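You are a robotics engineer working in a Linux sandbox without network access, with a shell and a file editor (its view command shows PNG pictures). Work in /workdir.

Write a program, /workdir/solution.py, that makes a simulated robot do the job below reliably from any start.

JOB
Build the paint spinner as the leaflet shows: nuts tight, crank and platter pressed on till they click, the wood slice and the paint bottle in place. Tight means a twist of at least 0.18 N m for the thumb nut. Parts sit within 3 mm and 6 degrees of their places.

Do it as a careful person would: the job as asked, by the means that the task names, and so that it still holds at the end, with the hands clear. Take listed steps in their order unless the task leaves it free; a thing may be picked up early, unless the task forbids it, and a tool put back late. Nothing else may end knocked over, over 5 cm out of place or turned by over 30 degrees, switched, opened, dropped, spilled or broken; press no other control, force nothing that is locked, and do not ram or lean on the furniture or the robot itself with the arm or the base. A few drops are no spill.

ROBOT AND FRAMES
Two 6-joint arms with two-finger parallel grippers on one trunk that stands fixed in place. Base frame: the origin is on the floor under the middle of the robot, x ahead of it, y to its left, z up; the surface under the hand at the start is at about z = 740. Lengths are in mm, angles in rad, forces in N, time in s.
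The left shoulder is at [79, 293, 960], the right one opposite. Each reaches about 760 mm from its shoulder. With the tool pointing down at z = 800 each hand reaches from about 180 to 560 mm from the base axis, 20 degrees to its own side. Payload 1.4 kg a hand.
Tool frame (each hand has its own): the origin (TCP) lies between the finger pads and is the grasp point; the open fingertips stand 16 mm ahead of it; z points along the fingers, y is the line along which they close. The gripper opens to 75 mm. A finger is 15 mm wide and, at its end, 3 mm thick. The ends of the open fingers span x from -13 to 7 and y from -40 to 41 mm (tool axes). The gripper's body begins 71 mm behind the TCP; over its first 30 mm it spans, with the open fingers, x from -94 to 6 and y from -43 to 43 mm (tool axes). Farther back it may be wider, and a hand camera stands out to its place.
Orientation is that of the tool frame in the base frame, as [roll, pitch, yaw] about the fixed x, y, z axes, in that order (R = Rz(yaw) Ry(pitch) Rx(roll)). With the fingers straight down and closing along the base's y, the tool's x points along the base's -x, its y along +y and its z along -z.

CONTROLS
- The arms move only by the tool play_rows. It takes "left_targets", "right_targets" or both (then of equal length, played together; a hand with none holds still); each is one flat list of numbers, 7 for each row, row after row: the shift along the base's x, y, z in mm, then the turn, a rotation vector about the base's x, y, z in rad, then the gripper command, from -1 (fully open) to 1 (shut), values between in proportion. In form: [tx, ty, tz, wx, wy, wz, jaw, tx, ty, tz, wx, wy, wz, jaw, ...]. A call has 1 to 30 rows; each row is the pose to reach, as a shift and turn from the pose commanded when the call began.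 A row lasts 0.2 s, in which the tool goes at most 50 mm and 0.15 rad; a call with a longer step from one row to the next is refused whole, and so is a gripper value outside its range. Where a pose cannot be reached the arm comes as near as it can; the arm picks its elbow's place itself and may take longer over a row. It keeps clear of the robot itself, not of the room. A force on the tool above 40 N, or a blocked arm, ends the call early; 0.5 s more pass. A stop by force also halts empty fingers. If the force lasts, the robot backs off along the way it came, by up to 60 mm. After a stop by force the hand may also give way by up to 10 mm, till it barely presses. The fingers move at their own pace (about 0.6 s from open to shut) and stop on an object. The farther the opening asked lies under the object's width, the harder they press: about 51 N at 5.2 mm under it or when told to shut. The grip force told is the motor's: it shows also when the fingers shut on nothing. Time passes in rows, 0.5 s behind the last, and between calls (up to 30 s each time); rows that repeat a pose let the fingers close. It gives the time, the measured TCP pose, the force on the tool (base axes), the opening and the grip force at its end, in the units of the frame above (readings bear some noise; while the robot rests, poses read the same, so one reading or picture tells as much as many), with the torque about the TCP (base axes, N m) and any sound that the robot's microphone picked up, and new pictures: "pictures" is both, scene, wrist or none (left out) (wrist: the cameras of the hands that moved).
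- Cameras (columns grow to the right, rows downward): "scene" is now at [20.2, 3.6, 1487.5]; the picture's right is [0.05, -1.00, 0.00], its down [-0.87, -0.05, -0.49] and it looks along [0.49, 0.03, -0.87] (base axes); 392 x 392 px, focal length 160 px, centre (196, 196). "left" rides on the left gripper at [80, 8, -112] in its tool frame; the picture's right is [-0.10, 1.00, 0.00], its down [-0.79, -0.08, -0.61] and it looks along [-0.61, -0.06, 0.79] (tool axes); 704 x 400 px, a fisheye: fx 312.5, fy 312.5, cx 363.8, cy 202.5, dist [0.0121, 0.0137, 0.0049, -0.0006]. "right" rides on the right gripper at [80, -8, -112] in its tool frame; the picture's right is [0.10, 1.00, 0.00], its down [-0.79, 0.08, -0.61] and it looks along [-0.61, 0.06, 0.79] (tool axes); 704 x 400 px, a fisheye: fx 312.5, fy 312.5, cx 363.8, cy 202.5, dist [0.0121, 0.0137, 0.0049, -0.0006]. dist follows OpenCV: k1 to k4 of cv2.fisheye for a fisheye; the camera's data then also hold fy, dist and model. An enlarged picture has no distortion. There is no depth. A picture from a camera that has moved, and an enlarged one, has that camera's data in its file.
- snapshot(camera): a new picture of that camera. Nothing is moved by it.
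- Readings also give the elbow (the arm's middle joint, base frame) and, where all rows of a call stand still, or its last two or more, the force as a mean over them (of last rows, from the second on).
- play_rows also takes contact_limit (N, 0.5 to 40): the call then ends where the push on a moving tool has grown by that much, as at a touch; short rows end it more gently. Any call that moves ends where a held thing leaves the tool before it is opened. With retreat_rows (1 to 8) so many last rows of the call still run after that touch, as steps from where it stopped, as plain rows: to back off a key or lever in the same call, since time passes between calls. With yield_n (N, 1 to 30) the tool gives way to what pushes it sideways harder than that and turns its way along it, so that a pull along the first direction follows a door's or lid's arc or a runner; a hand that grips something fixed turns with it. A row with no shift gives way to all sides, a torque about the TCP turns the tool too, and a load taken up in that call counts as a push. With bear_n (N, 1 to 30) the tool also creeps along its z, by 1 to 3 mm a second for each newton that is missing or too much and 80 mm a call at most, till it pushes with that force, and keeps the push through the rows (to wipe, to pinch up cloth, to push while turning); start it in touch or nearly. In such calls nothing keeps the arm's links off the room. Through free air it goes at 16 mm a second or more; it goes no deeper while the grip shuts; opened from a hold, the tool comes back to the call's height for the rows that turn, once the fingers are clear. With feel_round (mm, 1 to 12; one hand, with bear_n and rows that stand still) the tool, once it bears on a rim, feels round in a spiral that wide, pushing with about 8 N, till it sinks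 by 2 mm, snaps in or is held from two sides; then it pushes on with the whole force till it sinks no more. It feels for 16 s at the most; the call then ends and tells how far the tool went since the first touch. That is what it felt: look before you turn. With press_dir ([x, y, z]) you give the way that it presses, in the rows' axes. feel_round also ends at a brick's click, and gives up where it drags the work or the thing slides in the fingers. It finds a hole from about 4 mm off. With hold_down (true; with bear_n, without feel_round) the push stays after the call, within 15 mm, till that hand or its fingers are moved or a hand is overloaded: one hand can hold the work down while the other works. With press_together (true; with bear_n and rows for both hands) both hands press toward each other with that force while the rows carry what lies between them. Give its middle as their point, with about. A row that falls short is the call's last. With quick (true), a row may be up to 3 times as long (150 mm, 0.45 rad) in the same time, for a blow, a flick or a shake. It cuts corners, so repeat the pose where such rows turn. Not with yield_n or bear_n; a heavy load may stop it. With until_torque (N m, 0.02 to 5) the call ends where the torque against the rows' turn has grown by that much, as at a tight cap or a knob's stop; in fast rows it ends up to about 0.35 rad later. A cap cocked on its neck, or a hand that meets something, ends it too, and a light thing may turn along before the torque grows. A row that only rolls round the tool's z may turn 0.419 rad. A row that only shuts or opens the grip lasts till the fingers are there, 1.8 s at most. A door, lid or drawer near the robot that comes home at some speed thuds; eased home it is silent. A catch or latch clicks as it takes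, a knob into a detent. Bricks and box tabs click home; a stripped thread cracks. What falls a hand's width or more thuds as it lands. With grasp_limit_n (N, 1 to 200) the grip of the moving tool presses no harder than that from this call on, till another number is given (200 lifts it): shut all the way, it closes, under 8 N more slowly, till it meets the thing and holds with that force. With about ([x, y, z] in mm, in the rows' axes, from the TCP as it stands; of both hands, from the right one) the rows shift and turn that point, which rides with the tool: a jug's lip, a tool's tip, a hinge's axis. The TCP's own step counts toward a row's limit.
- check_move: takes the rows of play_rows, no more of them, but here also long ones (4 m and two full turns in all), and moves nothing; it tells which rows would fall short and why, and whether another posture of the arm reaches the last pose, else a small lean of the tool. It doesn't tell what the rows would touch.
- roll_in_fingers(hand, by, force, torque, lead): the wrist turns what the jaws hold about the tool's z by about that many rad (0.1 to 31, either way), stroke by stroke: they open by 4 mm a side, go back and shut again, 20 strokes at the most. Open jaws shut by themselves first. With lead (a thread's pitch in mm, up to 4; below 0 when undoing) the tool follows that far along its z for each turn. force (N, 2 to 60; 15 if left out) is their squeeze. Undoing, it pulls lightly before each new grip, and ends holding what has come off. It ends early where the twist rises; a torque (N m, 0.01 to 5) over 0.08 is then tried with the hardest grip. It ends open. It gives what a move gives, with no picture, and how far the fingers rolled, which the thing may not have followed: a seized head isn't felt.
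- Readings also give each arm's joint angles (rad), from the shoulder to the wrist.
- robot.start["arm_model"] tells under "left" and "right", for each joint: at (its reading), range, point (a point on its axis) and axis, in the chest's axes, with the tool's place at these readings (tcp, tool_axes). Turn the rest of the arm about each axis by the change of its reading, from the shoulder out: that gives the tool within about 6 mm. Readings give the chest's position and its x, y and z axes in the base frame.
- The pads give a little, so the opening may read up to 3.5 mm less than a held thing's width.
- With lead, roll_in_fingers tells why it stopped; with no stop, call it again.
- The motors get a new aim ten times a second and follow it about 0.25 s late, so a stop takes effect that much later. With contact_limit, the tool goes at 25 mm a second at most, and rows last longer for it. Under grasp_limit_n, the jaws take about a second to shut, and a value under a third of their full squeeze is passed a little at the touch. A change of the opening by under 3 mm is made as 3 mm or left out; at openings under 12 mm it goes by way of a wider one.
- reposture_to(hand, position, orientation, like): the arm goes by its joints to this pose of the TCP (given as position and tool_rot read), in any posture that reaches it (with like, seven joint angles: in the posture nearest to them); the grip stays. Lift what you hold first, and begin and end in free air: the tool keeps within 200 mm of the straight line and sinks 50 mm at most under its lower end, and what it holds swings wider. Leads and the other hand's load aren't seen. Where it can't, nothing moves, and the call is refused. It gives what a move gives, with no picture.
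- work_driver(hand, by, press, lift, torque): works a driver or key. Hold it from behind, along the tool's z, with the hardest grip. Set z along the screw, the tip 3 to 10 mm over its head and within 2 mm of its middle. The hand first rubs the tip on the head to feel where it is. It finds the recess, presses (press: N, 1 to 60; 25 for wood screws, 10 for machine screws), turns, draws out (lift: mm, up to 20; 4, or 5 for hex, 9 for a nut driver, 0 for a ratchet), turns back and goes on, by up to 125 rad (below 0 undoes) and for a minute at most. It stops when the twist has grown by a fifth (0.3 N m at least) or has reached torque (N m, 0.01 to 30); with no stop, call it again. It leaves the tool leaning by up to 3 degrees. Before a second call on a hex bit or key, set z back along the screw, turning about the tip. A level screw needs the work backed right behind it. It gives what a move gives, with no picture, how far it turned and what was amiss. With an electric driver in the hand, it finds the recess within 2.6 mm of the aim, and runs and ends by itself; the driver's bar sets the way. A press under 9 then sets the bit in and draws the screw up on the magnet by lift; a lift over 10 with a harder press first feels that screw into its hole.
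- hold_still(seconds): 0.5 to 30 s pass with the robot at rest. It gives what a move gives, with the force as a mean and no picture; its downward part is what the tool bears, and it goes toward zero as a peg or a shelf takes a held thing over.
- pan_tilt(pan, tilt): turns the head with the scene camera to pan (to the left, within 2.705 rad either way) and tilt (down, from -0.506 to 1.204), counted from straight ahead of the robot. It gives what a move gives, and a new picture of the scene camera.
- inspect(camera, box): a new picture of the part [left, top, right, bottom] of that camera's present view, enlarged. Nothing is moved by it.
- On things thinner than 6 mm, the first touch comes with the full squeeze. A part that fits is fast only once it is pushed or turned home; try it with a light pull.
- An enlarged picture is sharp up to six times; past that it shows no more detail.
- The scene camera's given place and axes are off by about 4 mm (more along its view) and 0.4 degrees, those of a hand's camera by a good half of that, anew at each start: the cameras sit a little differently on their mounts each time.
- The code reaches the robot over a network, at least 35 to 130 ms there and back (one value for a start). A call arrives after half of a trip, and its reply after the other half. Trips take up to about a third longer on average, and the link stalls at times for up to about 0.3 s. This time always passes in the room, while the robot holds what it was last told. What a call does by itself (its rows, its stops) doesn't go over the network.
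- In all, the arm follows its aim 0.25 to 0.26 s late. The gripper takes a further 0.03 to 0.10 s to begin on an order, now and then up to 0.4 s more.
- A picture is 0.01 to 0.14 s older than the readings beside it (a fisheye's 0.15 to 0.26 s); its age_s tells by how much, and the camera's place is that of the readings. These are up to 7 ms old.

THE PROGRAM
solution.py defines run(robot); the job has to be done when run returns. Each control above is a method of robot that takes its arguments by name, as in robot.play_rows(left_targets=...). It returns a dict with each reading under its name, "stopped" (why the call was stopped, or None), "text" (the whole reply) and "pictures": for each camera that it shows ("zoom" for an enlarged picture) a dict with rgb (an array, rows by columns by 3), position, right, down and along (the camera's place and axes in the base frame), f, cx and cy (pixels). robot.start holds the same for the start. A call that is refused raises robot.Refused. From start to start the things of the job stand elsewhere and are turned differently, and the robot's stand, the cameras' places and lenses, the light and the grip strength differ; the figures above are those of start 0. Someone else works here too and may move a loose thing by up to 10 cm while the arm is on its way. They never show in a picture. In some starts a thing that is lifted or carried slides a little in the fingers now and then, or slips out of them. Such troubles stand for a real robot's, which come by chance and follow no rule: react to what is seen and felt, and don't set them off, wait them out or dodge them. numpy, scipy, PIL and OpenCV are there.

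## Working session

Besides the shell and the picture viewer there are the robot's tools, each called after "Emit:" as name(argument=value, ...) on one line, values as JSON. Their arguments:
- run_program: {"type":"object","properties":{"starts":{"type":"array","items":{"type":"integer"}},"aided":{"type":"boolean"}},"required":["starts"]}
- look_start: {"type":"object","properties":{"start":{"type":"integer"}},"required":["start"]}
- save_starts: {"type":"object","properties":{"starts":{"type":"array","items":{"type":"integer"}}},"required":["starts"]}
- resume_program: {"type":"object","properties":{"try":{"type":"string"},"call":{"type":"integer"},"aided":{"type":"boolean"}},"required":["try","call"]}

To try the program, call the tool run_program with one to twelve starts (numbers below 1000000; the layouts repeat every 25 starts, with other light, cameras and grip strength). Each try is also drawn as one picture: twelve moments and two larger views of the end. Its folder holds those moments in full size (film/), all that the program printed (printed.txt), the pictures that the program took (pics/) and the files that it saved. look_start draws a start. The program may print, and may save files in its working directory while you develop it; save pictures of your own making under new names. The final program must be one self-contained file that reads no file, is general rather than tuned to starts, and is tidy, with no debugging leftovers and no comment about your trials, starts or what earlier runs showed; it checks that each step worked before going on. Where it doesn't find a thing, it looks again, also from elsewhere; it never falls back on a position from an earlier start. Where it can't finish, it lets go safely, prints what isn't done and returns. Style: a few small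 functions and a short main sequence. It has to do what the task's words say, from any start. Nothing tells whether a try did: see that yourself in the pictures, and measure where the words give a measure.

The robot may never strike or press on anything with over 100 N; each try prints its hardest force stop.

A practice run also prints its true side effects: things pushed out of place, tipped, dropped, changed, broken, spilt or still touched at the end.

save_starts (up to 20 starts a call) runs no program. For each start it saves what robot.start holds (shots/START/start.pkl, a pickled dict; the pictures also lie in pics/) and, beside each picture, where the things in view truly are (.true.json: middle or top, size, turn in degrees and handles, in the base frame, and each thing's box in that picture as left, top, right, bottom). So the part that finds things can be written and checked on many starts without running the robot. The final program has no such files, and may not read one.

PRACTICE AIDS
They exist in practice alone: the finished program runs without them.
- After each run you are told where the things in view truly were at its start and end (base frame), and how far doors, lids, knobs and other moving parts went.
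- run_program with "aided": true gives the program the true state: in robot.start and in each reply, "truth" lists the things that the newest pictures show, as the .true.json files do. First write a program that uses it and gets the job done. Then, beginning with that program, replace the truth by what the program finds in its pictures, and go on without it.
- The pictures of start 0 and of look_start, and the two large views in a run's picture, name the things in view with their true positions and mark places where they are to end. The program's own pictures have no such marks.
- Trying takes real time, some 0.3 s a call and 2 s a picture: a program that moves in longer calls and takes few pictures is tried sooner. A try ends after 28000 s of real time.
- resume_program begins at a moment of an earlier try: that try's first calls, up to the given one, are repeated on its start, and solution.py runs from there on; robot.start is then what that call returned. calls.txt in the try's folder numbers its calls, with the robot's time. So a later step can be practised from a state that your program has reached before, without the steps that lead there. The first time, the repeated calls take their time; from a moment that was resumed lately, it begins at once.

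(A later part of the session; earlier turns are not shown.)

View /tmp/o1.png

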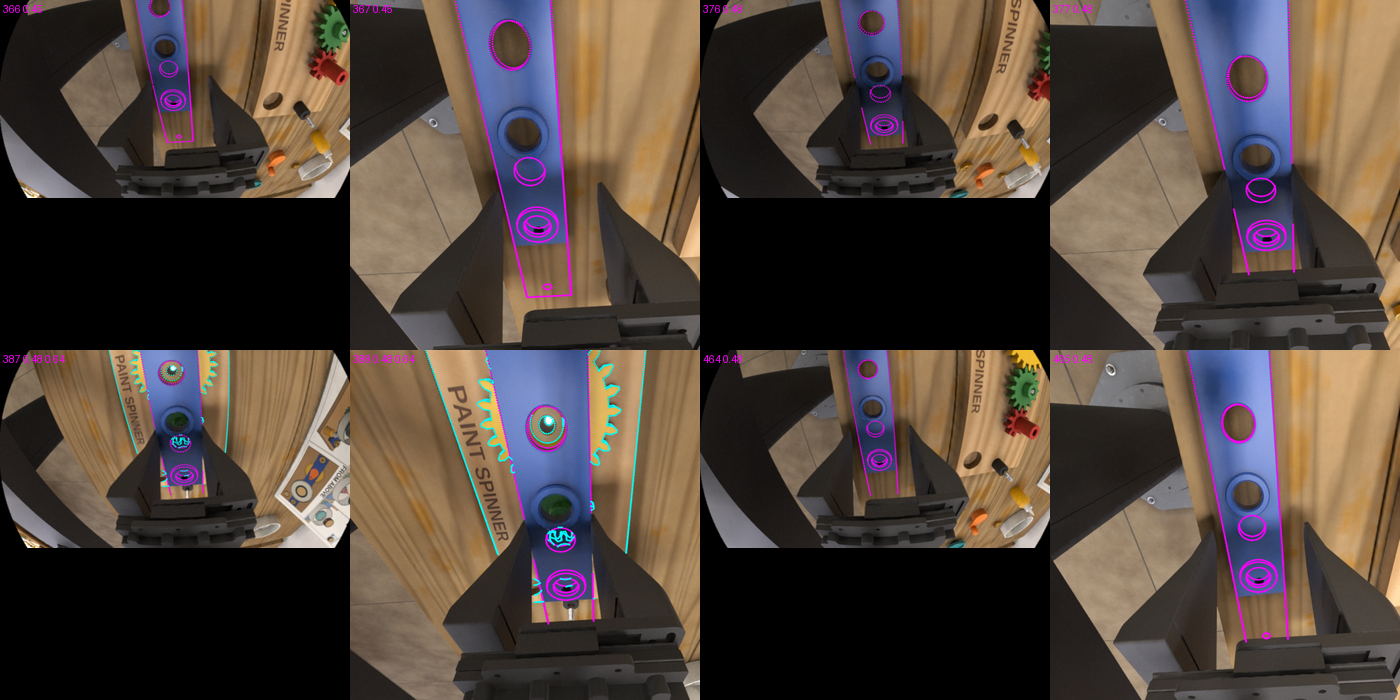

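View /tmp/o.png

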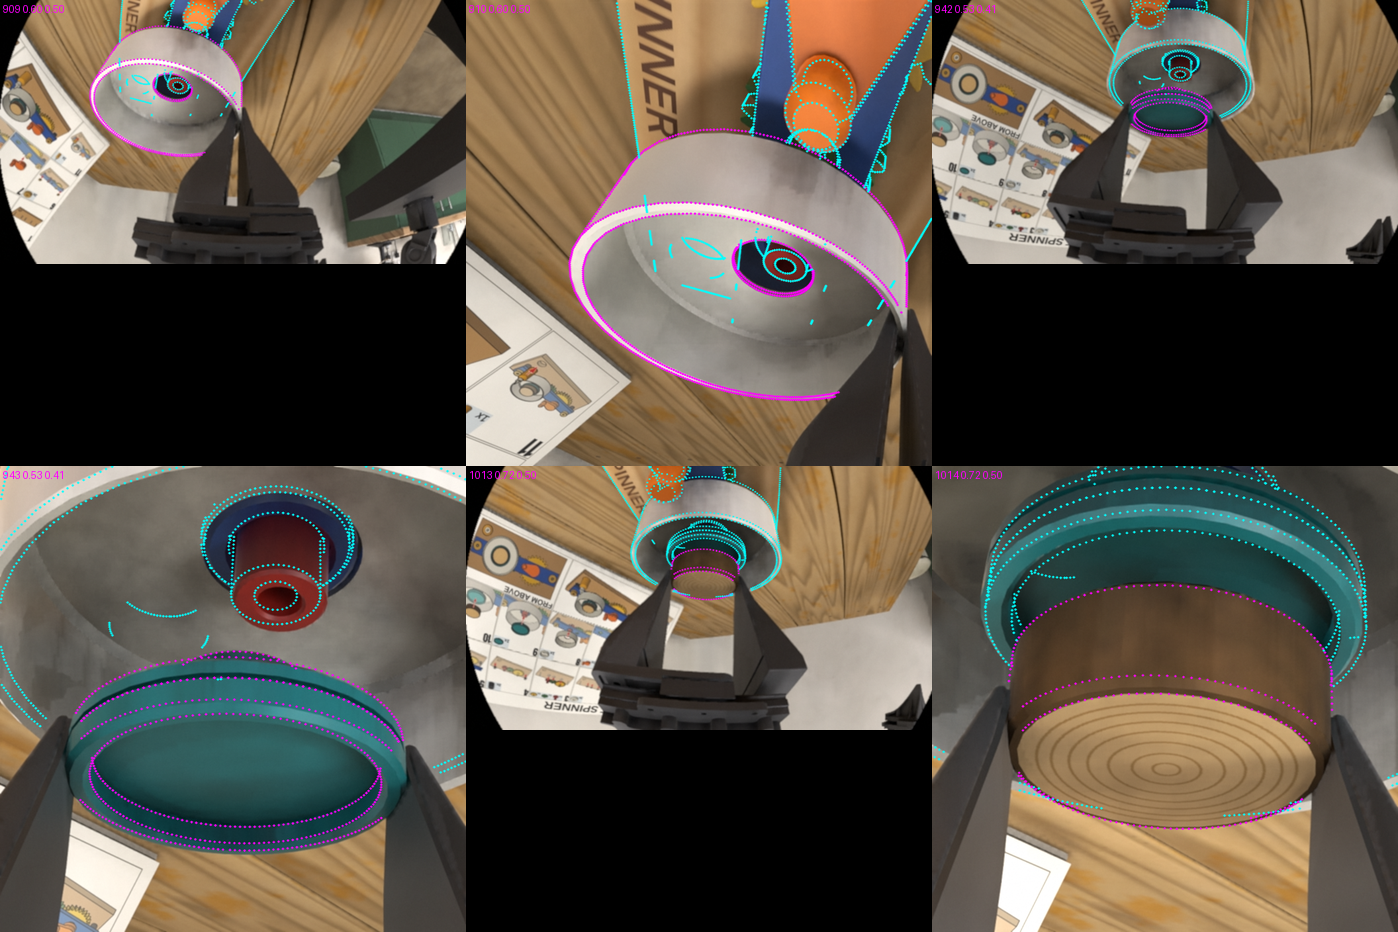

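```bash
cd /workdir/dev; wc -l src/*.py; cat src/a_geom.py src/b_view.py src/c_shape.py
```

```text
  104 src/a_geom.py
  211 src/b_view.py
  173 src/c_shape.py
  168 src/d_parts.py
  156 src/e_arm.py
  105 src/f_survey.py
  169 src/g_plan.py
  154 src/h_bench.py
  361 src/i_hand.py
 1601 total
import copy
import itertools
from collections import Counter
from contextlib import suppress
from dataclasses import dataclass

import cv2
import numpy as np
from scipy.spatial.transform import Rotation

TABLE_Z = 740.0
DEG = np.pi / 180
UP = np.array([0.0, 0.0, 1.0])


# ---------------------------------------------------------------- poses (4 x 4 matrices, mm)

def rot(vector):
    return Rotation.from_rotvec(vector).as_matrix()


def rotvec(matrix):
    return Rotation.from_matrix(matrix).as_rotvec()


def pose(position=(0, 0, 0), rotation=np.eye(3)):
    out = np.eye(4)
    out[:3, :3], out[:3, 3] = rotation, position
    return out


def upright(x, y, z, yaw=0.0):
    return pose((x, y, z), rot(UP * yaw))


def yaw_of(frame):
    return np.arctan2(frame[1, 0], frame[0, 0])


def inv(frame):
    return pose(-frame[:3, :3].T @ frame[:3, 3], frame[:3, :3].T)


def apply(frame, points):
    return np.asarray(points) @ frame[:3, :3].T + frame[:3, 3]


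def apart(a, b):
    """Level distance between two poses."""
    return np.linalg.norm(a[:2, 3] - b[:2, 3])


def lean_of(frame):
    return np.arccos(np.clip(frame[2, 2], -1, 1))


def shifted(frame, shift):
    return pose(frame[:3, 3] + shift, frame[:3, :3])


def wrap(angle, period=2 * np.pi):
    return (angle + period / 2) % period - period / 2


def unit(vectors):
    return vectors / (np.linalg.norm(vectors, axis=-1, keepdims=True) + 1e-9)


# ---------------------------------------------------------------- kinematics

SHOULDER = {"left": np.array([60.0, 300.0, 960.0]), "right": np.array([60.0, -300.0, 960.0])}
SHOULDER_OFFSET, UPPER_ARM, FOREARM, WRIST_LINK = 20.0, 264.0, 252.2, 74.0
WRIST_IN_TOOL = np.array([-44.0, 0.0, -166.3])
TOOL_DOWN = np.diag([-1.0, 1.0, -1.0])


def tool_rotation(heading, tilt):
    """Fingers down, closing level and across the heading, tips leaning ahead by tilt."""
    return rot(UP * heading) @ rot([0, -tilt, 0]) @ TOOL_DOWN


def inverse_kinematics(side, tool):
    """Swing, shoulder, elbow bend, wrist pitch, wrist side and roll for tool poses, and the arm's stretch."""
    x, y, z = (tool[..., :3, :3] @ WRIST_IN_TOOL + tool[..., :3, 3] - SHOULDER[side]).T
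    swing = np.arctan2(y, x)
    hand = rot(-np.multiply.outer(swing, UP)) @ tool[..., :3, :3] @ TOOL_DOWN
    lean, aside = np.arctan2(-hand[..., 0, 2], hand[..., 2, 2]), np.arcsin(np.clip(-hand[..., 1, 2], -1, 1))
    roll = np.arctan2(hand[..., 1, 0], hand[..., 1, 1])
    out = np.hypot(x, y) - SHOULDER_OFFSET - WRIST_LINK * np.sin(lean)
    up = z + WRIST_LINK * np.cos(lean)
    stretch = np.hypot(out, up)
    bend = np.arccos(np.clip((stretch ** 2 - UPPER_ARM ** 2 - FOREARM ** 2) / (2 * UPPER_ARM * FOREARM), -1, 1))
    shoulder = np.arctan2(out, up) - np.arctan2(FOREARM * np.sin(bend), UPPER_ARM + FOREARM * np.cos(bend))
    return np.array([swing, shoulder, bend, np.pi - 0.240 - shoulder - bend - lean, aside, roll]), stretch


def forward_kinematics(side, joints):
    swing, shoulder, bend, pitch, aside, roll = joints
    lean = np.pi - 0.240 - shoulder - bend - pitch
    out = UPPER_ARM * np.sin(shoulder) + FOREARM * np.sin(shoulder + bend) + WRIST_LINK * np.sin(lean)
    up = UPPER_ARM * np.cos(shoulder) + FOREARM * np.cos(shoulder + bend) - WRIST_LINK * np.cos(lean)
    rotation = Rotation.from_euler("ZYX", [swing, -lean, aside]).as_matrix() @ rot(UP * roll) @ TOOL_DOWN
    wrist = SHOULDER[side] + rot(UP * swing) @ [out + SHOULDER_OFFSET, 0, up]
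    return pose(wrist - rotation @ WRIST_IN_TOOL, rotation)


# ---------------------------------------------------------------- pictures

class View:
    """A picture with its lens and the camera's pose in the world."""

    def __init__(self, picture):
        self.rgb = np.ascontiguousarray(picture["rgb"])
        self.focal, self.centre = picture["f"], np.array([picture["cx"], picture["cy"]]) - 0.5
        self.dist = picture.get("dist")
        u, _, v = np.linalg.svd(np.array([picture["right"], picture["down"], picture["along"]], float).T)
        self.frame = pose(picture["position"], u @ v)
        self.free = np.full(self.rgb.shape[:2], 255, np.uint8)
        self.smoothed = {}

    def tones(self, scale):
        """The picture smoothed for its scale in pixels a millimetre, with contrast alike in light and shade."""
        sigma = max(0.6, round(0.15 * scale, 1))
        if sigma not in self.smoothed:
            self.smoothed[sigma] = np.log(blur(self.rgb.astype(np.float32), sigma) + 25)
        return self.smoothed[sigma]

    def without(self, things, margin):
        """The same view with these things masked out."""
        view = copy.copy(self)
        view.free = self.free.copy()
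        for thing in things:
            for layer in thing.shape.layers:
                view.hide(apply(thing.frame, layer.hull), margin)
        return view

    def nudged(self, step):
        view = copy.copy(self)
        view.frame = nudged(self.frame, step, self.frame[:3, 3])
        return view

    def pixels(self, local):
        """Pixels of points given in the camera's axes; points behind it land far outside."""
        if self.dist is None:
            return self.centre + self.focal * local[..., :2] / np.maximum(local[..., 2:], 1e-3)
        radius = np.linalg.norm(local[..., :2], axis=-1, keepdims=True) + 1e-9
        angle = np.arctan2(radius, local[..., 2:])
        bent = angle * np.polyval([*self.dist[::-1], 1], angle ** 2)
        return self.centre + self.focal * local[..., :2] * np.where(angle < 1.12, bent, 9) / radius

    def project(self, points):
        return self.pixels(apply(inv(self.frame), points))

    def sample(self, image, pixels):
        return cv2.remap(image, np.clip(pixels, -9, 9999).astype(np.float32), None, cv2.INTER_LINEAR)

    def sees(self, pixels):
        return self.sample(self.free, np.atleast_3d(pixels.T).T).reshape(pixels.shape[:-1]) == 255

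    def hide(self, points, margin=2):
        """Mark the convex outline of these world points as not to be used."""
        local = apply(inv(self.frame), points)
        pixels = self.pixels(local[local[:, 2] > 5])
        pixels = pixels[np.abs(pixels).max(axis=1) < 2500]
        if len(pixels) > 2:
            hull = cv2.convexHull(np.round(pixels).astype(np.int32))
            cv2.fillConvexPoly(self.free, hull, 0)
            cv2.polylines(self.free, [hull], True, 0, 2 * margin)


def blur(image, sigma, valid=None):
    if valid is None:
        return cv2.GaussianBlur(image, (0, 0), sigma)
    weight = valid.astype(np.float32)
    return blur(image * weight[..., None], sigma) / (blur(weight, sigma)[..., None] + 1e-4)


def grain(rgb, valid):
    """Fine brightness and colour pattern of a surface, free of shading and exposure."""
    logs = np.log(rgb.astype(np.float32) + 10)
    logs = np.dstack([logs[..., 1], 2 * (logs[..., 0] - logs[..., 2])])
    return np.tanh((blur(logs, 0.9, valid) - blur(logs, 6, valid)) * 10) * valid[..., None]


def robust_step(jacobian, residual, scale, prior, offset):
    """Gauss-Newton step with Cauchy weights; prior holds the standard deviation of each unknown."""
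    step = np.zeros(len(prior))
    for width in (4, 2, 1, 1, 1):
        miss = (residual - jacobian @ step).reshape(len(residual), -1)
        weight = 1 / (1 + (miss ** 2).sum(axis=1) / (width * scale) ** 2)
        rows = (jacobian.T * np.sqrt(weight) / scale).T.reshape(-1, len(prior))
        wanted = (residual.T * np.sqrt(weight) / scale).T.ravel()
        normal = rows.T @ rows + np.diag(1 / prior ** 2)
        step = np.linalg.solve(normal, rows.T @ wanted - offset / prior ** 2)
    return step, weight, np.linalg.inv(normal)


def nudged(frame, step, pivot):
    """The frame after a small shift and a turn about the pivot."""
    return pose(pivot + step[:3], rot(step[3:])) @ pose(-pivot) @ frame


def motion_jacobian(points, pivot):
    """How points move with the six numbers that nudged() takes."""
    turn = np.cross(np.eye(3), (points - pivot)[:, None, :]).transpose(0, 2, 1)
    return np.concatenate([np.broadcast_to(np.eye(3), turn.shape), turn], axis=2)


def table_jacobian(places, eye):
    """How the table points that a camera sees move when it is nudged."""
    rays = places - eye
    level = np.broadcast_to(np.eye(2), (len(rays), 2, 2))
    return np.concatenate([level, -(rays[:, :2] / rays[:, 2:])[..., None]], axis=2) @ motion_jacobian(places, eye)


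class TableMap:
    """The table top seen from straight above, one pixel a millimetre. Its wood grain tells where a hand camera is."""

    ORIGIN, SHAPE, HALF = np.array([100, -760]), (800, 1520), 14

    def __init__(self, views):
        rows, columns = np.indices(self.SHAPE, np.float32)
        self.grid = np.dstack([rows + self.ORIGIN[0], columns + self.ORIGIN[1], 0 * rows + TABLE_Z]).astype(np.float32)
        self.eye = views[0].frame[:3, 3]
        self.rgb, self.seen = np.zeros(self.grid.shape, np.float32), np.zeros(self.SHAPE, bool)
        for view in views:
            self.paste(view)
        cy, cx = self.eye[:2] - self.ORIGIN + 0.5
        self.view = View({"rgb": self.rgb, "f": self.eye[2] - TABLE_Z, "cx": cx, "cy": cy, "position": self.eye,
                          "right": (0, 1, 0), "down": (1, 0, 0), "along": (0, 0, -1)})
        self.view.free = self.seen * np.uint8(255)
        self.grain = self.usable = None

    def paste(self, view):
        pixels = view.project(self.grid)
        rgb, inside = view.sample(view.rgb, pixels).astype(np.float32), view.sees(pixels)
        shared = inside & self.seen
        if shared.sum() > 200:
            rgb *= np.median((self.rgb[shared] + 1) / (rgb[shared] + 1), axis=0)
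        new = inside & ~self.seen
        self.rgb[new], self.seen[new] = rgb[new], True

    def cell(self, points):
        return np.clip(np.round(np.asarray(points)[..., :2] - self.ORIGIN).astype(int), 0, np.array(self.SHAPE) - 1)

    def learn_grain(self, bare):
        self.usable, self.grain = bare, grain(self.rgb, bare)

    def matches(self, view, reach):
        """Patches of the picture found again on the map: their places, shifts and how sharply these are fixed."""
        eye, half = view.frame[:3, 3], self.HALF
        span = min(420.0, 3.5 * (eye[2] - TABLE_Z))
        edge = half + reach
        low = np.maximum(self.cell(eye - span), edge)
        high = np.minimum(self.cell(eye + span), np.array(self.SHAPE) - edge - 1)
        area = np.s_[low[0]:high[0], low[1]:high[1]]
        grid = self.grid[area]
        pixels = view.project(grid)
        valid = view.sees(pixels) & (np.linalg.norm(grid[..., :2] - eye[:2], axis=2) < span)
        flat = grain(view.sample(blur(view.rgb, max(0.3, 0.4 * view.focal / (1.5 * (eye[2] - TABLE_Z)))), pixels), valid)
        whole = cv2.blur((valid & self.usable[area]).astype(np.float32), (2 * half + 1,) * 2, borderType=cv2.BORDER_CONSTANT)
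        stride = max(8, int(np.sqrt((whole > 0.9).sum() / (150 if reach > 6 else 350))))
        found = []
        for i, j in np.argwhere(whole[half:-half:stride, half:-half:stride] > 0.9) * stride + half:
            row, column = low + (i, j)
            score = cv2.matchTemplate(self.grain[row - edge:row + edge + 1, column - edge:column + edge + 1],
                                      flat[i - half:i + half + 1, j - half:j + half + 1], cv2.TM_CCORR_NORMED)
            a, b = np.unravel_index(score.argmax(), score.shape)
            if score[a, b] < 0.6 or min(a, b) == 0 or max(a, b) == 2 * reach:
                continue
            s = score[a - 1:a + 2, b - 1:b + 2].astype(float)
            cross = (s[0, 2] + s[2, 0] - s[0, 0] - s[2, 2]) / 4
            curve = np.array([[2 * s[1, 1] - s[0, 1] - s[2, 1], cross], [cross, 2 * s[1, 1] - s[1, 0] - s[1, 2]]])
            if np.linalg.eigvalsh(curve)[0] > 0.002:
                fine = np.linalg.solve(curve, [(s[2, 1] - s[0, 1]) / 2, (s[1, 2] - s[1, 0]) / 2]).clip(-1, 1)
                sharp = np.linalg.cholesky(curve / (1.02 - s[1, 1]) / 2).T
                found.append((grid[i, j], np.array([a, b]) - reach + fine, sharp))
        return [np.array(column, float) for column in zip(*found)]

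    def locate(self, view, reach):
        """Correct the view's pose; returns the covariance of the fix about the camera, or None."""
        start, offset = view.frame, np.zeros(6)
        prior = np.array([3, 3, 3, 0.02, 0.02, 0.02]) * reach / 6
        for window in [w for w in (30, 12, 5) if w <= reach] + [2]:
            found = self.matches(view, window)
            if not found or len(found[0]) < 12:
                break
            places, shifts, sharp = found
            if window > 5:
                _, agree = cv2.findHomography(places[:, :2], places[:, :2] + shifts, cv2.RANSAC, 2.0)
                if agree is None or agree.sum() < 12:
                    break
                places, shifts, sharp = (column[agree.ravel() > 0] for column in found)
            eye = view.frame[:3, 3]
            step, weight, spread = robust_step(sharp @ table_jacobian(places, eye), (sharp @ shifts[..., None])[..., 0],
                                               0.1 * window + 0.1, prior, offset)
            view.frame, offset = nudged(view.frame, step, eye), offset + step
            if window == 2 and (weight > 0.5).sum() >= 12:
                self.quality = (weight > 0.5).sum(), len(weight)  # dbg
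                return spread
        view.frame = start
        return None

    def tilt_error(self, views):
        """The turn of the scene camera that makes the map agree with these located hand pictures."""
        rows, misses = [], []
        for k, view in enumerate(views):
            places, shifts, sharp = self.matches(view, 3)
            row = np.zeros((len(places), 2, 2 + 6 * len(views)))
            row[..., :2] = -table_jacobian(places, self.eye)[..., 3:5]
            row[..., 2 + 6 * k:8 + 6 * k] = table_jacobian(places, view.frame[:3, 3])
            rows.append(sharp @ row)
            misses.append((sharp @ shifts[..., None])[..., 0])
        prior = np.r_[0.01, 0.01, [10, 10, 10, 0.03, 0.03, 0.03] * len(views)]
        return robust_step(np.vstack(rows), np.vstack(misses), 0.3, prior, 0 * prior)[0][:2]


# ---------------------------------------------------------------- shapes, and fitting them to pictures

def circle(radius, x=0.0, y=0.0, corners=48, first=0.0):
    turns = first + np.arange(corners) * 2 * np.pi / corners
    return np.c_[x + radius * np.cos(turns), y + radius * np.sin(turns)]


def rectangle(length, width):
    corners = np.array([[1, -1], [1, 1], [-1, 1], [-1, -1]]) * [length / 2, width / 2]
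    return np.linspace(corners, np.roll(corners, -1, axis=0), 6, endpoint=False, axis=1).reshape(-1, 2)


def box_points(*spans, step=np.inf):
    return np.array(list(itertools.product(*(np.linspace(a, b, 2 + int(abs(b - a) // step)) for a, b in spans))))


def cog(teeth, *flank):
    """A gear's outline from one tooth flank, given as (radius, half thickness) from root to tip."""
    tooth = [(r, -w) for r, w in flank] + list(flank[::-1])
    return np.vstack([tooth @ rot(-UP * 2 * np.pi * k / teeth)[:2, :2] for k in range(teeth)])


class Layer:
    """An anticlockwise outline, less its holes, that stands between two heights. A thin one shows its top rim only."""

    CELL, BORDER = 0.25, 20

    def __init__(self, low, high, outline, *holes):
        self.low, self.high, self.loops = low, high, [outline] + [hole[::-1] for hole in holes]
        self.hull = np.vstack([np.c_[outline, 0 * outline[:, 0] + z] for z in (low, high)])
        self.corner = outline.min(axis=0) - self.BORDER
        inside = np.zeros(np.int32((outline.max(axis=0) + self.BORDER - self.corner) / self.CELL) + 1, np.uint8)
        cv2.fillPoly(inside, [np.int32((loop - self.corner)[:, ::-1] / self.CELL * 8) for loop in self.loops], 1, shift=3)
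        self.flat = self.CELL * (cv2.distanceTransform(1 - inside, cv2.DIST_L2, 5) - cv2.distanceTransform(inside, cv2.DIST_L2, 5))

    def moved(self, frame):
        loops = [loop @ frame[:2, :2].T + frame[:2, 3] for loop in self.loops]
        return Layer(self.low + frame[2, 3], self.high + frame[2, 3], loops[0], *(hole[::-1] for hole in loops[1:]))

    def gap(self, points):
        """Distance from the layer or what lies under it."""
        cell = np.clip(np.int32((points[..., :2] - self.corner) / self.CELL + 0.5), 0, np.array(self.flat.shape) - 1)
        return np.maximum(self.flat[cell[..., 0], cell[..., 1]], points[..., 2] - self.high)

    def edges(self, eye, spacing):
        """Rows of point, tangent and outward direction along the rims and down the outline as seen from eye."""
        rows = []
        for loop in self.loops:
            sides = np.roll(loop, -1, axis=0) - loop
            ends = np.r_[0, np.cumsum(np.linalg.norm(sides, axis=1))]
            along = np.arange(spacing / 2, ends[-1], spacing)
            k = np.searchsorted(ends, along) - 1
            out = np.c_[unit(sides)[:, ::-1] * [1, -1], 0 * ends[1:]]
            points = loop[k] + unit(sides[k]) * (along - ends[k])[:, None]
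            for z in (self.high, self.low)[:1 + (self.high - self.low > 1.1)]:
                rows.append(np.c_[points, 0 * k + z, unit(sides[k]), 0 * k, out[k] + UP])
            facing = ((eye[:2] - loop) * out[:, :2]).sum(axis=1) > 0
            if loop is self.loops[0] and self.high - self.low > 1.1:
                for k in np.flatnonzero(facing != np.roll(facing, 1)):
                    rows += [[[*loop[k], z, *UP, *unit(out[k] + out[k - 1])]]
                             for z in np.arange(self.low + spacing / 2, self.high, spacing)]
        return np.vstack(rows)


class Shape:
    def __init__(self, *layers):
        self.layers = layers
        self.height = max(layer.high for layer in layers)
        self.hull = np.vstack([layer.hull for layer in layers])
        self.radius = np.linalg.norm(self.hull[:, :2], axis=1).max()

    def distance(self, points):
        return np.min([np.maximum(layer.gap(points), layer.low - points[..., 2]) for layer in self.layers], axis=0)

    def footprint(self):
        """Level points that fill the shape's outline."""
        points = box_points(*zip(self.hull.min(axis=0)[:2], self.hull.max(axis=0)[:2]), (0, 0), step=12)[::2]
        inside = np.min([layer.gap(points) for layer in self.layers], axis=0) < 0.5
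        return np.vstack([points[inside], max(self.layers, key=lambda layer: layer.flat.size).hull[::6] * [1, 1, 0]])

    def edges(self, frame, view, others=(), spacing=1.5):
        """Points and tangents, in the shape's frame, of the edges that the view shows."""
        eye = apply(inv(frame), view.frame[:3, 3])
        rows = np.vstack([layer.edges(eye, spacing) for layer in self.layers])
        rows = rows[view.sees(view.project(apply(frame, rows[:, :3])))]
        lifted = rows[:, :3] + 0.4 * rows[:, 6:]
        rays = lifted[:, None] + unit(eye - lifted)[:, None] * np.cumsum(np.linspace(0.3, 5, 36))[:, None]
        hidden = self.distance(rays).min(axis=1) < 0
        for other in others:
            hidden |= other.shape.distance(apply(inv(other.frame) @ frame, rays)).min(axis=1) < 0
        return rows[~hidden, :3], rows[~hidden, 3:6]


def edge_normals(view, points, tangents):
    pixels = view.project(points)
    return pixels, unit(view.project(points + 0.1 * tangents) - pixels)[:, ::-1] * [1, -1]


def scale_at(view, frame):
    return view.focal / np.linalg.norm(frame[:3, 3] - view.frame[:3, 3])


def edge_directions(view, scale):
    """For each pixel the doubled angle of the edge there, as a vector as long as the edge is clear (0 to 1)."""
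    gx, gy = (cv2.Scharr(view.tones(scale), cv2.CV_32F, *axis) / 32 * max(1, 0.3 * scale) for axis in ((1, 0), (0, 1)))
    xx, yy, xy = (gx * gx).sum(axis=2), (gy * gy).sum(axis=2), (gx * gy).sum(axis=2)
    return blur(np.dstack([xx - yy, 2 * xy]) / (xx + yy + 0.05 ** 2)[..., None], max(0.5, 0.3 * scale))


def search(view, shape, frame, reach, turns=(0.0,), others=(), directions=None):
    """The best of the shape's level shifts and turns, and how well its edges match there."""
    if directions is None:
        directions = edge_directions(view, scale_at(view, frame))
    steps = np.arange(-reach, reach + 0.1, 1.0)
    shifts = np.array([(x, y, 0) for x in steps for y in steps])
    best = (-1.0, frame)
    for turn in turns:
        turned = frame @ upright(0, 0, 0, turn)
        points, tangents = shape.edges(turned, view, others, max(1.5, shape.radius / 25))
        if len(points) < 10:
            continue
        points = apply(turned, points)
        nx, ny = edge_normals(view, points, tangents @ turned[:3, :3].T)[1].T
        found = view.sample(directions, view.project(points + shifts[:, None]))
        scores = (found * np.c_[nx * nx - ny * ny, 2 * nx * ny]).sum(axis=2).mean(axis=1)
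        if scores.max() > best[0]:
            best = scores.max(), shifted(turned, shifts[scores.argmax()])
    return best


def edge_misses(view, image, points, tangents, window):
    """How far, in mm across each edge, the picture shows it from where it is expected; how the miss changes as
    the point moves; and how clear the edge is."""
    pixels, normals = edge_normals(view, points, tangents)
    change = np.stack([((view.project(points + 0.1 * axis) - pixels) * normals).sum(axis=1) * 10 for axis in np.eye(3)], 1)
    scale = np.linalg.norm(change, axis=1) + 1e-6
    across = np.arange(-16, 17) / 12 * window
    lines = pixels[:, None] + normals[:, None] * (scale[:, None] * across)[..., None]
    beside = (normals[:, ::-1] * [1, -1] * scale[:, None] * 0.4)[:, None]
    profile = sum(view.sample(image, lines + k * beside) for k in (-1, 0, 1)) / 3
    slope = np.linalg.norm(profile[:, 2:] - profile[:, :-2], axis=2) / (window / 6 * np.minimum(scale, 3.3))[:, None]
    peaks = (slope[:, 1:-1] >= slope[:, 2:]) & (slope[:, 1:-1] > slope[:, :-2])
    k = (peaks * np.sqrt(slope[:, 1:-1]) * np.exp(-(across[2:-2] / window) ** 2)).argmax(axis=1)
    left, middle, right = (slope[np.arange(len(k)), k + n] for n in range(3))
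    miss = across[k + 2] + window / 24 * np.clip((right - left) / (2 * middle - left - right + 1e-9), -1, 1)
    clear = middle ** 2 / (middle ** 2 + 0.03 ** 2) * peaks.any(axis=1) * view.sees(lines[np.arange(len(k)), k + 2])
    return miss, change / scale[:, None], clear


def refine(views, shape, frame, prior, others=(), windows=(2.0, 1.2, 0.8)):
    """Fit the shape's edges; prior gives the freedom of shift and turn. Returns the pose and the share matched."""
    pivot, offset, share = frame[:3, 3], np.zeros(6), 0.0
    images = [view.tones(scale_at(view, frame)) for view in views]
    for window in windows:
        rows, misses, clears = [], [], []
        for view, image in zip(views, images):
            points, tangents = shape.edges(frame, view, others, 1.0)
            if len(points):
                points = apply(frame, points)
                miss, change, clear = edge_misses(view, image, points, tangents @ frame[:3, :3].T, window)
                rows.append((change[:, None] @ motion_jacobian(points, pivot))[:, 0] * np.sqrt(clear)[:, None])
                misses.append(miss * np.sqrt(clear))
                clears.append(clear)
        if not rows:
            return frame, 0.0
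        step, weight, _ = robust_step(np.vstack(rows), np.concatenate(misses), 0.1 + 0.15 * window, np.array(prior), offset)
        frame, offset, share = nudged(frame, step, pivot), offset + step, np.mean(weight * np.concatenate(clears))
    return frame, share


ON_TABLE = (1.0, 1.0, 1e-4, 1e-6, 1e-6, 0.05)
```

```bash
cd /workdir/dev; cat src/d_parts.py src/e_arm.py
```

```text
# ---------------------------------------------------------------- the kit (outlines stop short of the bevels)

BOARD_TOP, ROW_Y, WELL = 18.0, 5.0, (112.0, -43.0)
STUDS, AXLES = (-122.0, 122.0), (-60.2, 6.4, 48.5)
ROUND = 0


@dataclass(eq=False)
class Kind:
    name: str
    count: int
    tint: tuple              # logarithm of its colour over that of the table's wood
    symmetry: int            # how often it looks the same in a full turn
    width: float             # between the fingers
    tip_height: float        # of the fingertips over its underside
    shape: Shape
    grip_at: tuple = (0.0, 0.0)
    grip_turns: tuple = (0.0,)

    def alike(self, frame):
        """The poses that put such a thing in the same place."""
        count = self.symmetry or 24
        return frame[..., None, :, :] @ [upright(0, 0, 0, 2 * np.pi * k / count) for k in range(count)]


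@dataclass(eq=False)
class Thing:
    kind: Kind
    frame: np.ndarray
    shape: Shape


def gear(teeth, height):
    pitch = 1.75 * teeth
    flank = (pitch - 4.5, 2.3), (pitch - 0.4, 2.4), (pitch + 2.85, 0.7)
    return Shape(Layer(0.4, 9.6, cog(teeth, *flank)), Layer(9.6, height - 0.8, circle(8.9), circle(4.25)))


def base_shape():
    layers = [Layer(0.5, 17.5, rectangle(280, 134), circle(14.9, *WELL))]
    for places, radius, tip, height in (STUDS, 2.9, 2.0, 61.0), (AXLES, 3.95, 2.5, 45.6):
        for x in places:
            layers += [Layer(BOARD_TOP, height - 2.7, circle(radius, x, ROW_Y)),
                       Layer(height - 0.2, height, circle(tip, x, ROW_Y))]
    return Shape(*layers)


def cover_shape():
    holes = [circle(3.75, x) for x in STUDS] + [circle(9.8, x) for x in AXLES]
    return Shape(Layer(0.5, 7.5, rectangle(272, 42), *holes), Layer(7.5, 11.1, circle(14.9, AXLES[2]), holes[-1]))


def ring(low, high, *radii):
    return Layer(low, high, *map(circle, radii))


def tube(height, outer, inner):
    return Shape(ring(0.65, height - 0.75, outer, inner), ring(height - 0.7, height, outer - 0.6, inner + 0.65))


def nut_shape():
    def dodecagons(*radii):
        return [circle(radius, corners=12, first=15 * DEG) for radius in radii]

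    return Shape(Layer(4.5, 12.3, *dodecagons(13, 3.3)), Layer(12.3, 13, *dodecagons(12.4, 3.9)))


def crank_shape():
    def arm(bevel):
        return np.vstack([circle(18 - bevel, corners=12)[3:10], circle(9 - bevel, 31, corners=12)[[10, 11, 0, 1, 2]]])

    handle = [Layer(z - 1, z, circle(radius, 31)) for z, radius in ((19.3, 6.1), (35.5, 7.4), (39, 4.95))]
    return Shape(Layer(12.5, 18.3, arm(0)), Layer(18.3, 19, arm(0.65)), ring(0.7, 8.6, 17.9), *handle)


BASE = Kind("base", 1, (0.27, 0.27, 0.3), 1, 8, 22, base_shape(), (AXLES[1], ROW_Y), tuple(np.arange(24) * 15 * DEG))
COVER = Kind("cover", 1, (-0.56, -0.07, 0.72), 1, 42, 1.5, cover_shape(), (0, 0), (0, np.pi))
GUARD = Kind("splash guard", 1, (0.11, 0.29, 0.58), ROUND, 3, 22,
             Shape(ring(0.8, 34.2, 53.9, 50.8), ring(0.8, 2.4, 50.8, 15.6)), (0, 52.4), (0, np.pi))
LARGE_GEAR = Kind("large gear", 1, (0.31, 0.29, -0.7), 24, 18, 15, gear(24, 38))
PLATTER = Kind("platter", 1, (-0.86, 0.13, 0.5), ROUND, 58, 10,
               Shape(ring(16.5, 20.1, 28.9, 25), ring(13, 16.5, 28.9), ring(0.8, 13, 13)))
MEDIUM_GEAR = Kind("medium gear", 1, (-0.72, 0, -0.18), 14, 18, 11.5, gear(14, 21))
SLICE = Kind("wood slice", 1, (0.41, 0.44, 0.48), ROUND, 48, 7, Shape(ring(15.5, 16, 22), ring(1.2, 14.5, 23.8)))
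SMALL_GEAR = Kind("small gear", 1, (-0.17, -1.0, -0.88), 10, 18, 15, gear(10, 38))
CRANK = Kind("crank", 1, (0.44, 0.11, -0.18), 1, 36, 4, crank_shape(), (0, 0), (0, np.pi))
BOTTLE = Kind("paint bottle", 1, (0.19, 0.07, -1.35), ROUND, 28, 30,
              Shape(ring(1, 44, 14), ring(51.2, 61.8, 8.1), ring(61.8, 77.5, 2.4)))
NUT = Kind("thumb nut", 2, (0.1, 0.05, -0.55), 12, 25.5, 5.5, nut_shape())
WASHER = Kind("washer", 3, (0.32, 0.5, 0.8), ROUND, 22, 1.5, tube(8, 11, 4.35))
SLEEVE = Kind("sleeve", 2, (-1.2, -1.05, -0.73), ROUND, 18, 4, tube(22, 9, 3.35))
PUSH_POINT = Kind("point to push on", 0, (), ROUND, 0, 0, None, (3.0, 0.0))
GEARS = LARGE_GEAR, MEDIUM_GEAR, SMALL_GEAR
KINDS = BASE, COVER, GUARD, LARGE_GEAR, PLATTER, MEDIUM_GEAR, SLICE, SMALL_GEAR, CRANK, BOTTLE, NUT, WASHER, SLEEVE


@dataclass(eq=False)
class Seat:
    """A part's place on the base. Entry is the height over it at which the part first meets its pin or rim,
    rise the height at which it rests until it is screwed or pressed home."""
    kind: Kind
    x: float
    y: float
    z: float
    entry: float
    rise: float = 0.0
    yaw: float = 0.0
    tried: bool = False

    def frame(self):
        return upright(self.x, self.y, self.z + self.rise, self.yaw)


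def assembly(seats):
    return Shape(*BASE.shape.layers, *(layer.moved(seat.frame()) for seat in seats for layer in seat.kind.shape.layers))


def leaflet_steps():
    large, medium, small = AXLES
    return [*(Seat(WASHER, x, ROW_Y, 18, 27.6) for x in AXLES),
            *(Seat(kind, x, ROW_Y, 26, 19.6) for kind, x in zip(GEARS, AXLES)),
            *(Seat(SLEEVE, x, ROW_Y, 18, 43) for x in STUDS),
            Seat(COVER, 0, ROW_Y, 40, 24),
            *(Seat(NUT, x, ROW_Y, 48, 7.5, rise=5.5) for x in STUDS),
            Seat(CRANK, large, ROW_Y, 55, 7, rise=2),
            Seat(GUARD, small, ROW_Y, 48, 4),
            Seat(PLATTER, small, ROW_Y, 55, 7, rise=2),
            Seat(SLICE, small, ROW_Y, 70.5, 5),
            Seat(BOTTLE, *WELL, 6.5, 11.5)]


# ---------------------------------------------------------------- the hand (tool frame)

# Cross-sections of a finger: z, x on the camera's side, x on the far side, thickness.
FINGER = np.array([[16, 5.6, -1.9, 2.9], [10, 6, -8.9, 3.7], [0, 7, -17.2, 4.7], [-10, 8, -23.9, 5.4],
                   [-28, 9, -34.8, 10.8], [-45, 10, -75.8, 17.1], [-60, 12, -94, 23]])
BODY = box_points((-94, 10), (-48, 48), (-68, -100), step=15)


def finger_sections(width, sign):
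    return np.array([box_points((near, far), (sign * width / 2, sign * (width / 2 + thick)), (z, z))[::2]
                     for z, near, far, thick in FINGER])


def hand_points(width):
    """Points all over the fingers, the gripper's body, its camera and the camera's line of sight."""
    points = [BODY, box_points((68, 94), (-22, 22), (-98, -126), step=11), np.linspace((28, 0, -35), (80, 0, -112), 10)]
    for z in np.r_[16:-12:-3, -15:-60:-6]:
        near, far, thick = (np.interp(-z, -FINGER[:, 0], column) for column in FINGER.T[1:])
        side = box_points((near, far - 3), (width / 2, width / 2 + thick), (z, z), step=7)[::2]
        points += [side, side * [1, -1, 1]]
    return np.vstack(points)


class FingerOutline:
    """The edges of the fingers that stand out in the hand's own picture."""

    def __init__(self, width):
        corners = [finger_sections(width, sign)[:-1] for sign in (1, -1)]
        lines = [np.vstack([c[::-1, 2], c[:1, 0], c[:, 1]]) for c in corners]
        ends = np.vstack([np.stack([line[:-1], line[1:]], axis=1) for line in lines])
        self.points = np.linspace(ends[:, 0], ends[:, 1], 17)[1::2].reshape(-1, 3)
        self.tangents = np.tile(unit(ends[:, 1] - ends[:, 0]), (8, 1))

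    def edges(self, *_):
        return self.points, self.tangents


# ---------------------------------------------------------------- arms

class Failure(Exception):
    """A step did not go as planned."""


class Stopped(Failure):
    """A move ended early."""


def heading_of(tool):
    return np.arctan2(-tool[0, 1], tool[1, 1])


class Arm:
    """One arm. Its readings are off by a shift and by a few degrees in the wrist's joints; pictures tell by how much.
    Its joints trail their commands, so each is led by its lag in the way that it last went."""

    LAG = np.array([3, 13, 9, 5, 4, 5]) * 1e-3

    def __init__(self, bench, side):
        self.bench, self.side, self.opening = bench, side, 75.0
        self.slip, self.twist = np.zeros(3), np.zeros(6)
        self.held = self.grasp = self.source = None
        self.misses = Counter()
        self.start_afresh()
        view = View(bench.state["pictures"][side])
        fingers, _ = refine([view], FingerOutline(self.told("width")), self.aim, (3, 3, 3, 1e-5, 1e-5, 1e-5),
                            windows=(5, 3, 1.5, 1))
        self.mount = inv(fingers) @ view.frame
        self.first_view, self.first_reading = self.masked(view), self.aim

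    def start_afresh(self):
        self.aim, self.lead, self.sag = self.reading(), np.zeros(6), np.zeros(6)
        self.start_from_here()

    def start_from_here(self):
        """Let the next move begin where the hand is, not where it was sent."""
        self.goal = inverse_kinematics(self.side, self.reading())[0]

    def told(self, name):
        return self.bench.state[f"{self.side}_{name}"]

    def holds(self, kind):
        return max(kind.width - 4, 0.7) < self.told("width") < kind.width + 3

    def reading(self):
        return pose(self.told("position"), Rotation.from_euler("xyz", self.told("tool_rot")).as_matrix())

    def joints(self, tools):
        """The joint readings, and the arm's stretch, at true poses of the tool."""
        joints, stretch = inverse_kinematics(self.side, pose(-self.slip) @ tools)
        return (joints.T - self.twist).T, stretch

    def pose_at(self, joints):
        return shifted(forward_kinematics(self.side, joints + self.twist), self.slip)

    def tool(self):
        return self.pose_at(inverse_kinematics(self.side, self.reading())[0])

    def learn(self, camera, reading):
        """Take over the correction that a located picture gives."""
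        true, joints = camera @ inv(self.mount), inverse_kinematics(self.side, reading)[0]
        wrists = [Rotation.from_matrix(rot(-UP * joints[0]) @ frame[:3, :3] @ TOOL_DOWN) for frame in (true, reading)]
        self.twist[3:] = wrap(wrists[0].as_euler("YXZ") - wrists[1].as_euler("YXZ"))
        self.slip = self.slip + true[:3, 3] - self.pose_at(joints)[:3, 3]

    def reaches(self, tools, spare=0.0):
        """Whether the arm is long enough for these poses; spare (1 for a working pose) leaves room for corrections."""
        joints, stretch = self.joints(tools)
        return (stretch < 508 - 6 * spare) & (joints[3] < 1.52 - 0.04 * spare)

    def clears_trunk(self, tools):
        wrist, link, camera = (tools[:, :3] @ [*point, 1] - self.slip for point in (WRIST_IN_TOOL, (-44, 0, -240), (80, 0, -112)))
        return (np.minimum(wrist, link)[:, 0] > 255) & (np.linalg.norm((camera - SHOULDER[self.side])[:, :2], axis=1) > 105)

    def line(self, start, end, step):
        """Poses along a straight line, turning the way that the wrist can."""
        swings = [self.joints(frame)[0][0] for frame in (start, end)]
        turn = swings[1] + wrap(heading_of(end) - swings[1]) - swings[0] - wrap(heading_of(start) - swings[0])
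        shift, rest = end[:3, 3] - start[:3, 3], rotvec(rot(-UP * turn) @ end[:3, :3] @ start[:3, :3].T)
        count = int(max(np.linalg.norm(shift) / step, np.hypot(turn, np.linalg.norm(rest)) / min(0.125, step / 80))) + 1
        return [pose(start[:3, 3] + shift * part, rot(UP * turn * part) @ rot(rest * part) @ start[:3, :3])
                for part in np.arange(1, count + 1) / count]

    def drawn_in(self, frame):
        inward = unit((SHOULDER[self.side] - frame[:3, 3]) * [1, 1, 0])
        for _ in range(200):
            if self.reaches(frame):
                break
            frame = shifted(frame, inward)
        return frame

    def play(self, aims, **options):
        """Play commanded poses, one a row, or more where a row would be too long."""
        rows = []
        for last, aim in zip([self.aim] + aims, aims):
            move = inv(last) @ aim
            fits = np.linalg.norm(move[:3, 3]) < 49 and np.linalg.norm(rotvec(move[:3, :3])) < 0.147
            rows += [aim] if fits else self.line(last, aim, 45)
        jaw = float(np.clip(1 - self.opening / 37.5, -1, 1))
        for part in np.array_split(rows, (len(rows) + 20) // 21):
            targets = [[*(aim[:3, 3] - self.aim[:3, 3]), *rotvec(aim[:3, :3] @ self.aim[:3, :3].T), jaw] for aim in part]
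            reply = self.bench.call("play_rows", **{f"{self.side}_targets": np.ravel(targets).tolist()}, **options)
            self.aim = part[-1]
            if reply["stopped"]:
                self.start_afresh()
                raise Stopped(reply["stopped"])

    def move(self, *targets, step=35, pause=True, **options):
        """Go through true poses of the tool."""
        aims = []
        for target in targets:
            for frame in self.line(self.pose_at(self.goal), target, step):
                last, self.goal = self.goal, self.joints(self.drawn_in(frame))[0]
                self.lead = np.clip(self.lead + (self.goal - last) / 2e-3, -1, 1)
                aim = forward_kinematics(self.side, self.goal + self.lead * self.LAG)
                aims.append(nudged(aim, self.sag, aim[:3, 3]))
            aims += aims[-1:] * pause
        self.play(aims, **options)

    def settle(self, target, level=1.2, height=2.0):
        """Go to a pose in free air, again and again till the hand is that near it."""
        for _ in range(4):
            self.move(target, step=6)
            goal, tool = self.pose_at(self.goal), self.tool()
            miss, turn = (goal - tool)[:3, 3], rotvec(goal[:3, :3] @ tool[:3, :3].T)
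            note("  settle", miss, turn / DEG, self.sag[:3], self.sag[3:] / DEG)  # dbg
            if np.linalg.norm(miss[:2]) < level and abs(miss[2]) < height and np.linalg.norm(turn) < 1.2 * DEG:
                break
            self.sag = np.clip(self.sag + 0.9 * np.r_[miss, turn] - 0.7 * np.r_[miss.clip(-5, 5), turn.clip(-DEG, DEG)], -20, 20)
            self.start_from_here()

    def set_jaw(self, width, **options):
        self.opening = width
        self.play([self.aim] * 3, **options)

    def picture(self, box=None):
        """The hand camera's picture, or an enlarged part of it."""
        if box is None:
            return self.masked(View(self.bench.call("snapshot", camera=self.side)["pictures"][self.side]))
        return self.masked(View(self.bench.call("inspect", camera=self.side, box=list(map(float, box)))["pictures"]["zoom"]))

    def masked(self, view):
        """The view at the camera's true pose, with the hand itself masked out."""
        tool = self.tool()
        view.frame = tool @ self.mount
        view.call = len(LOGGED.log) - 1  # dbg
        for sign in (1, -1):
            sections = finger_sections(self.told("width"), sign)
            for pair in zip(sections, sections[1:]):
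                view.hide(apply(tool, np.vstack(pair)), int(view.focal / 130))
        view.hide(apply(tool, BODY), 6)
        return view
```

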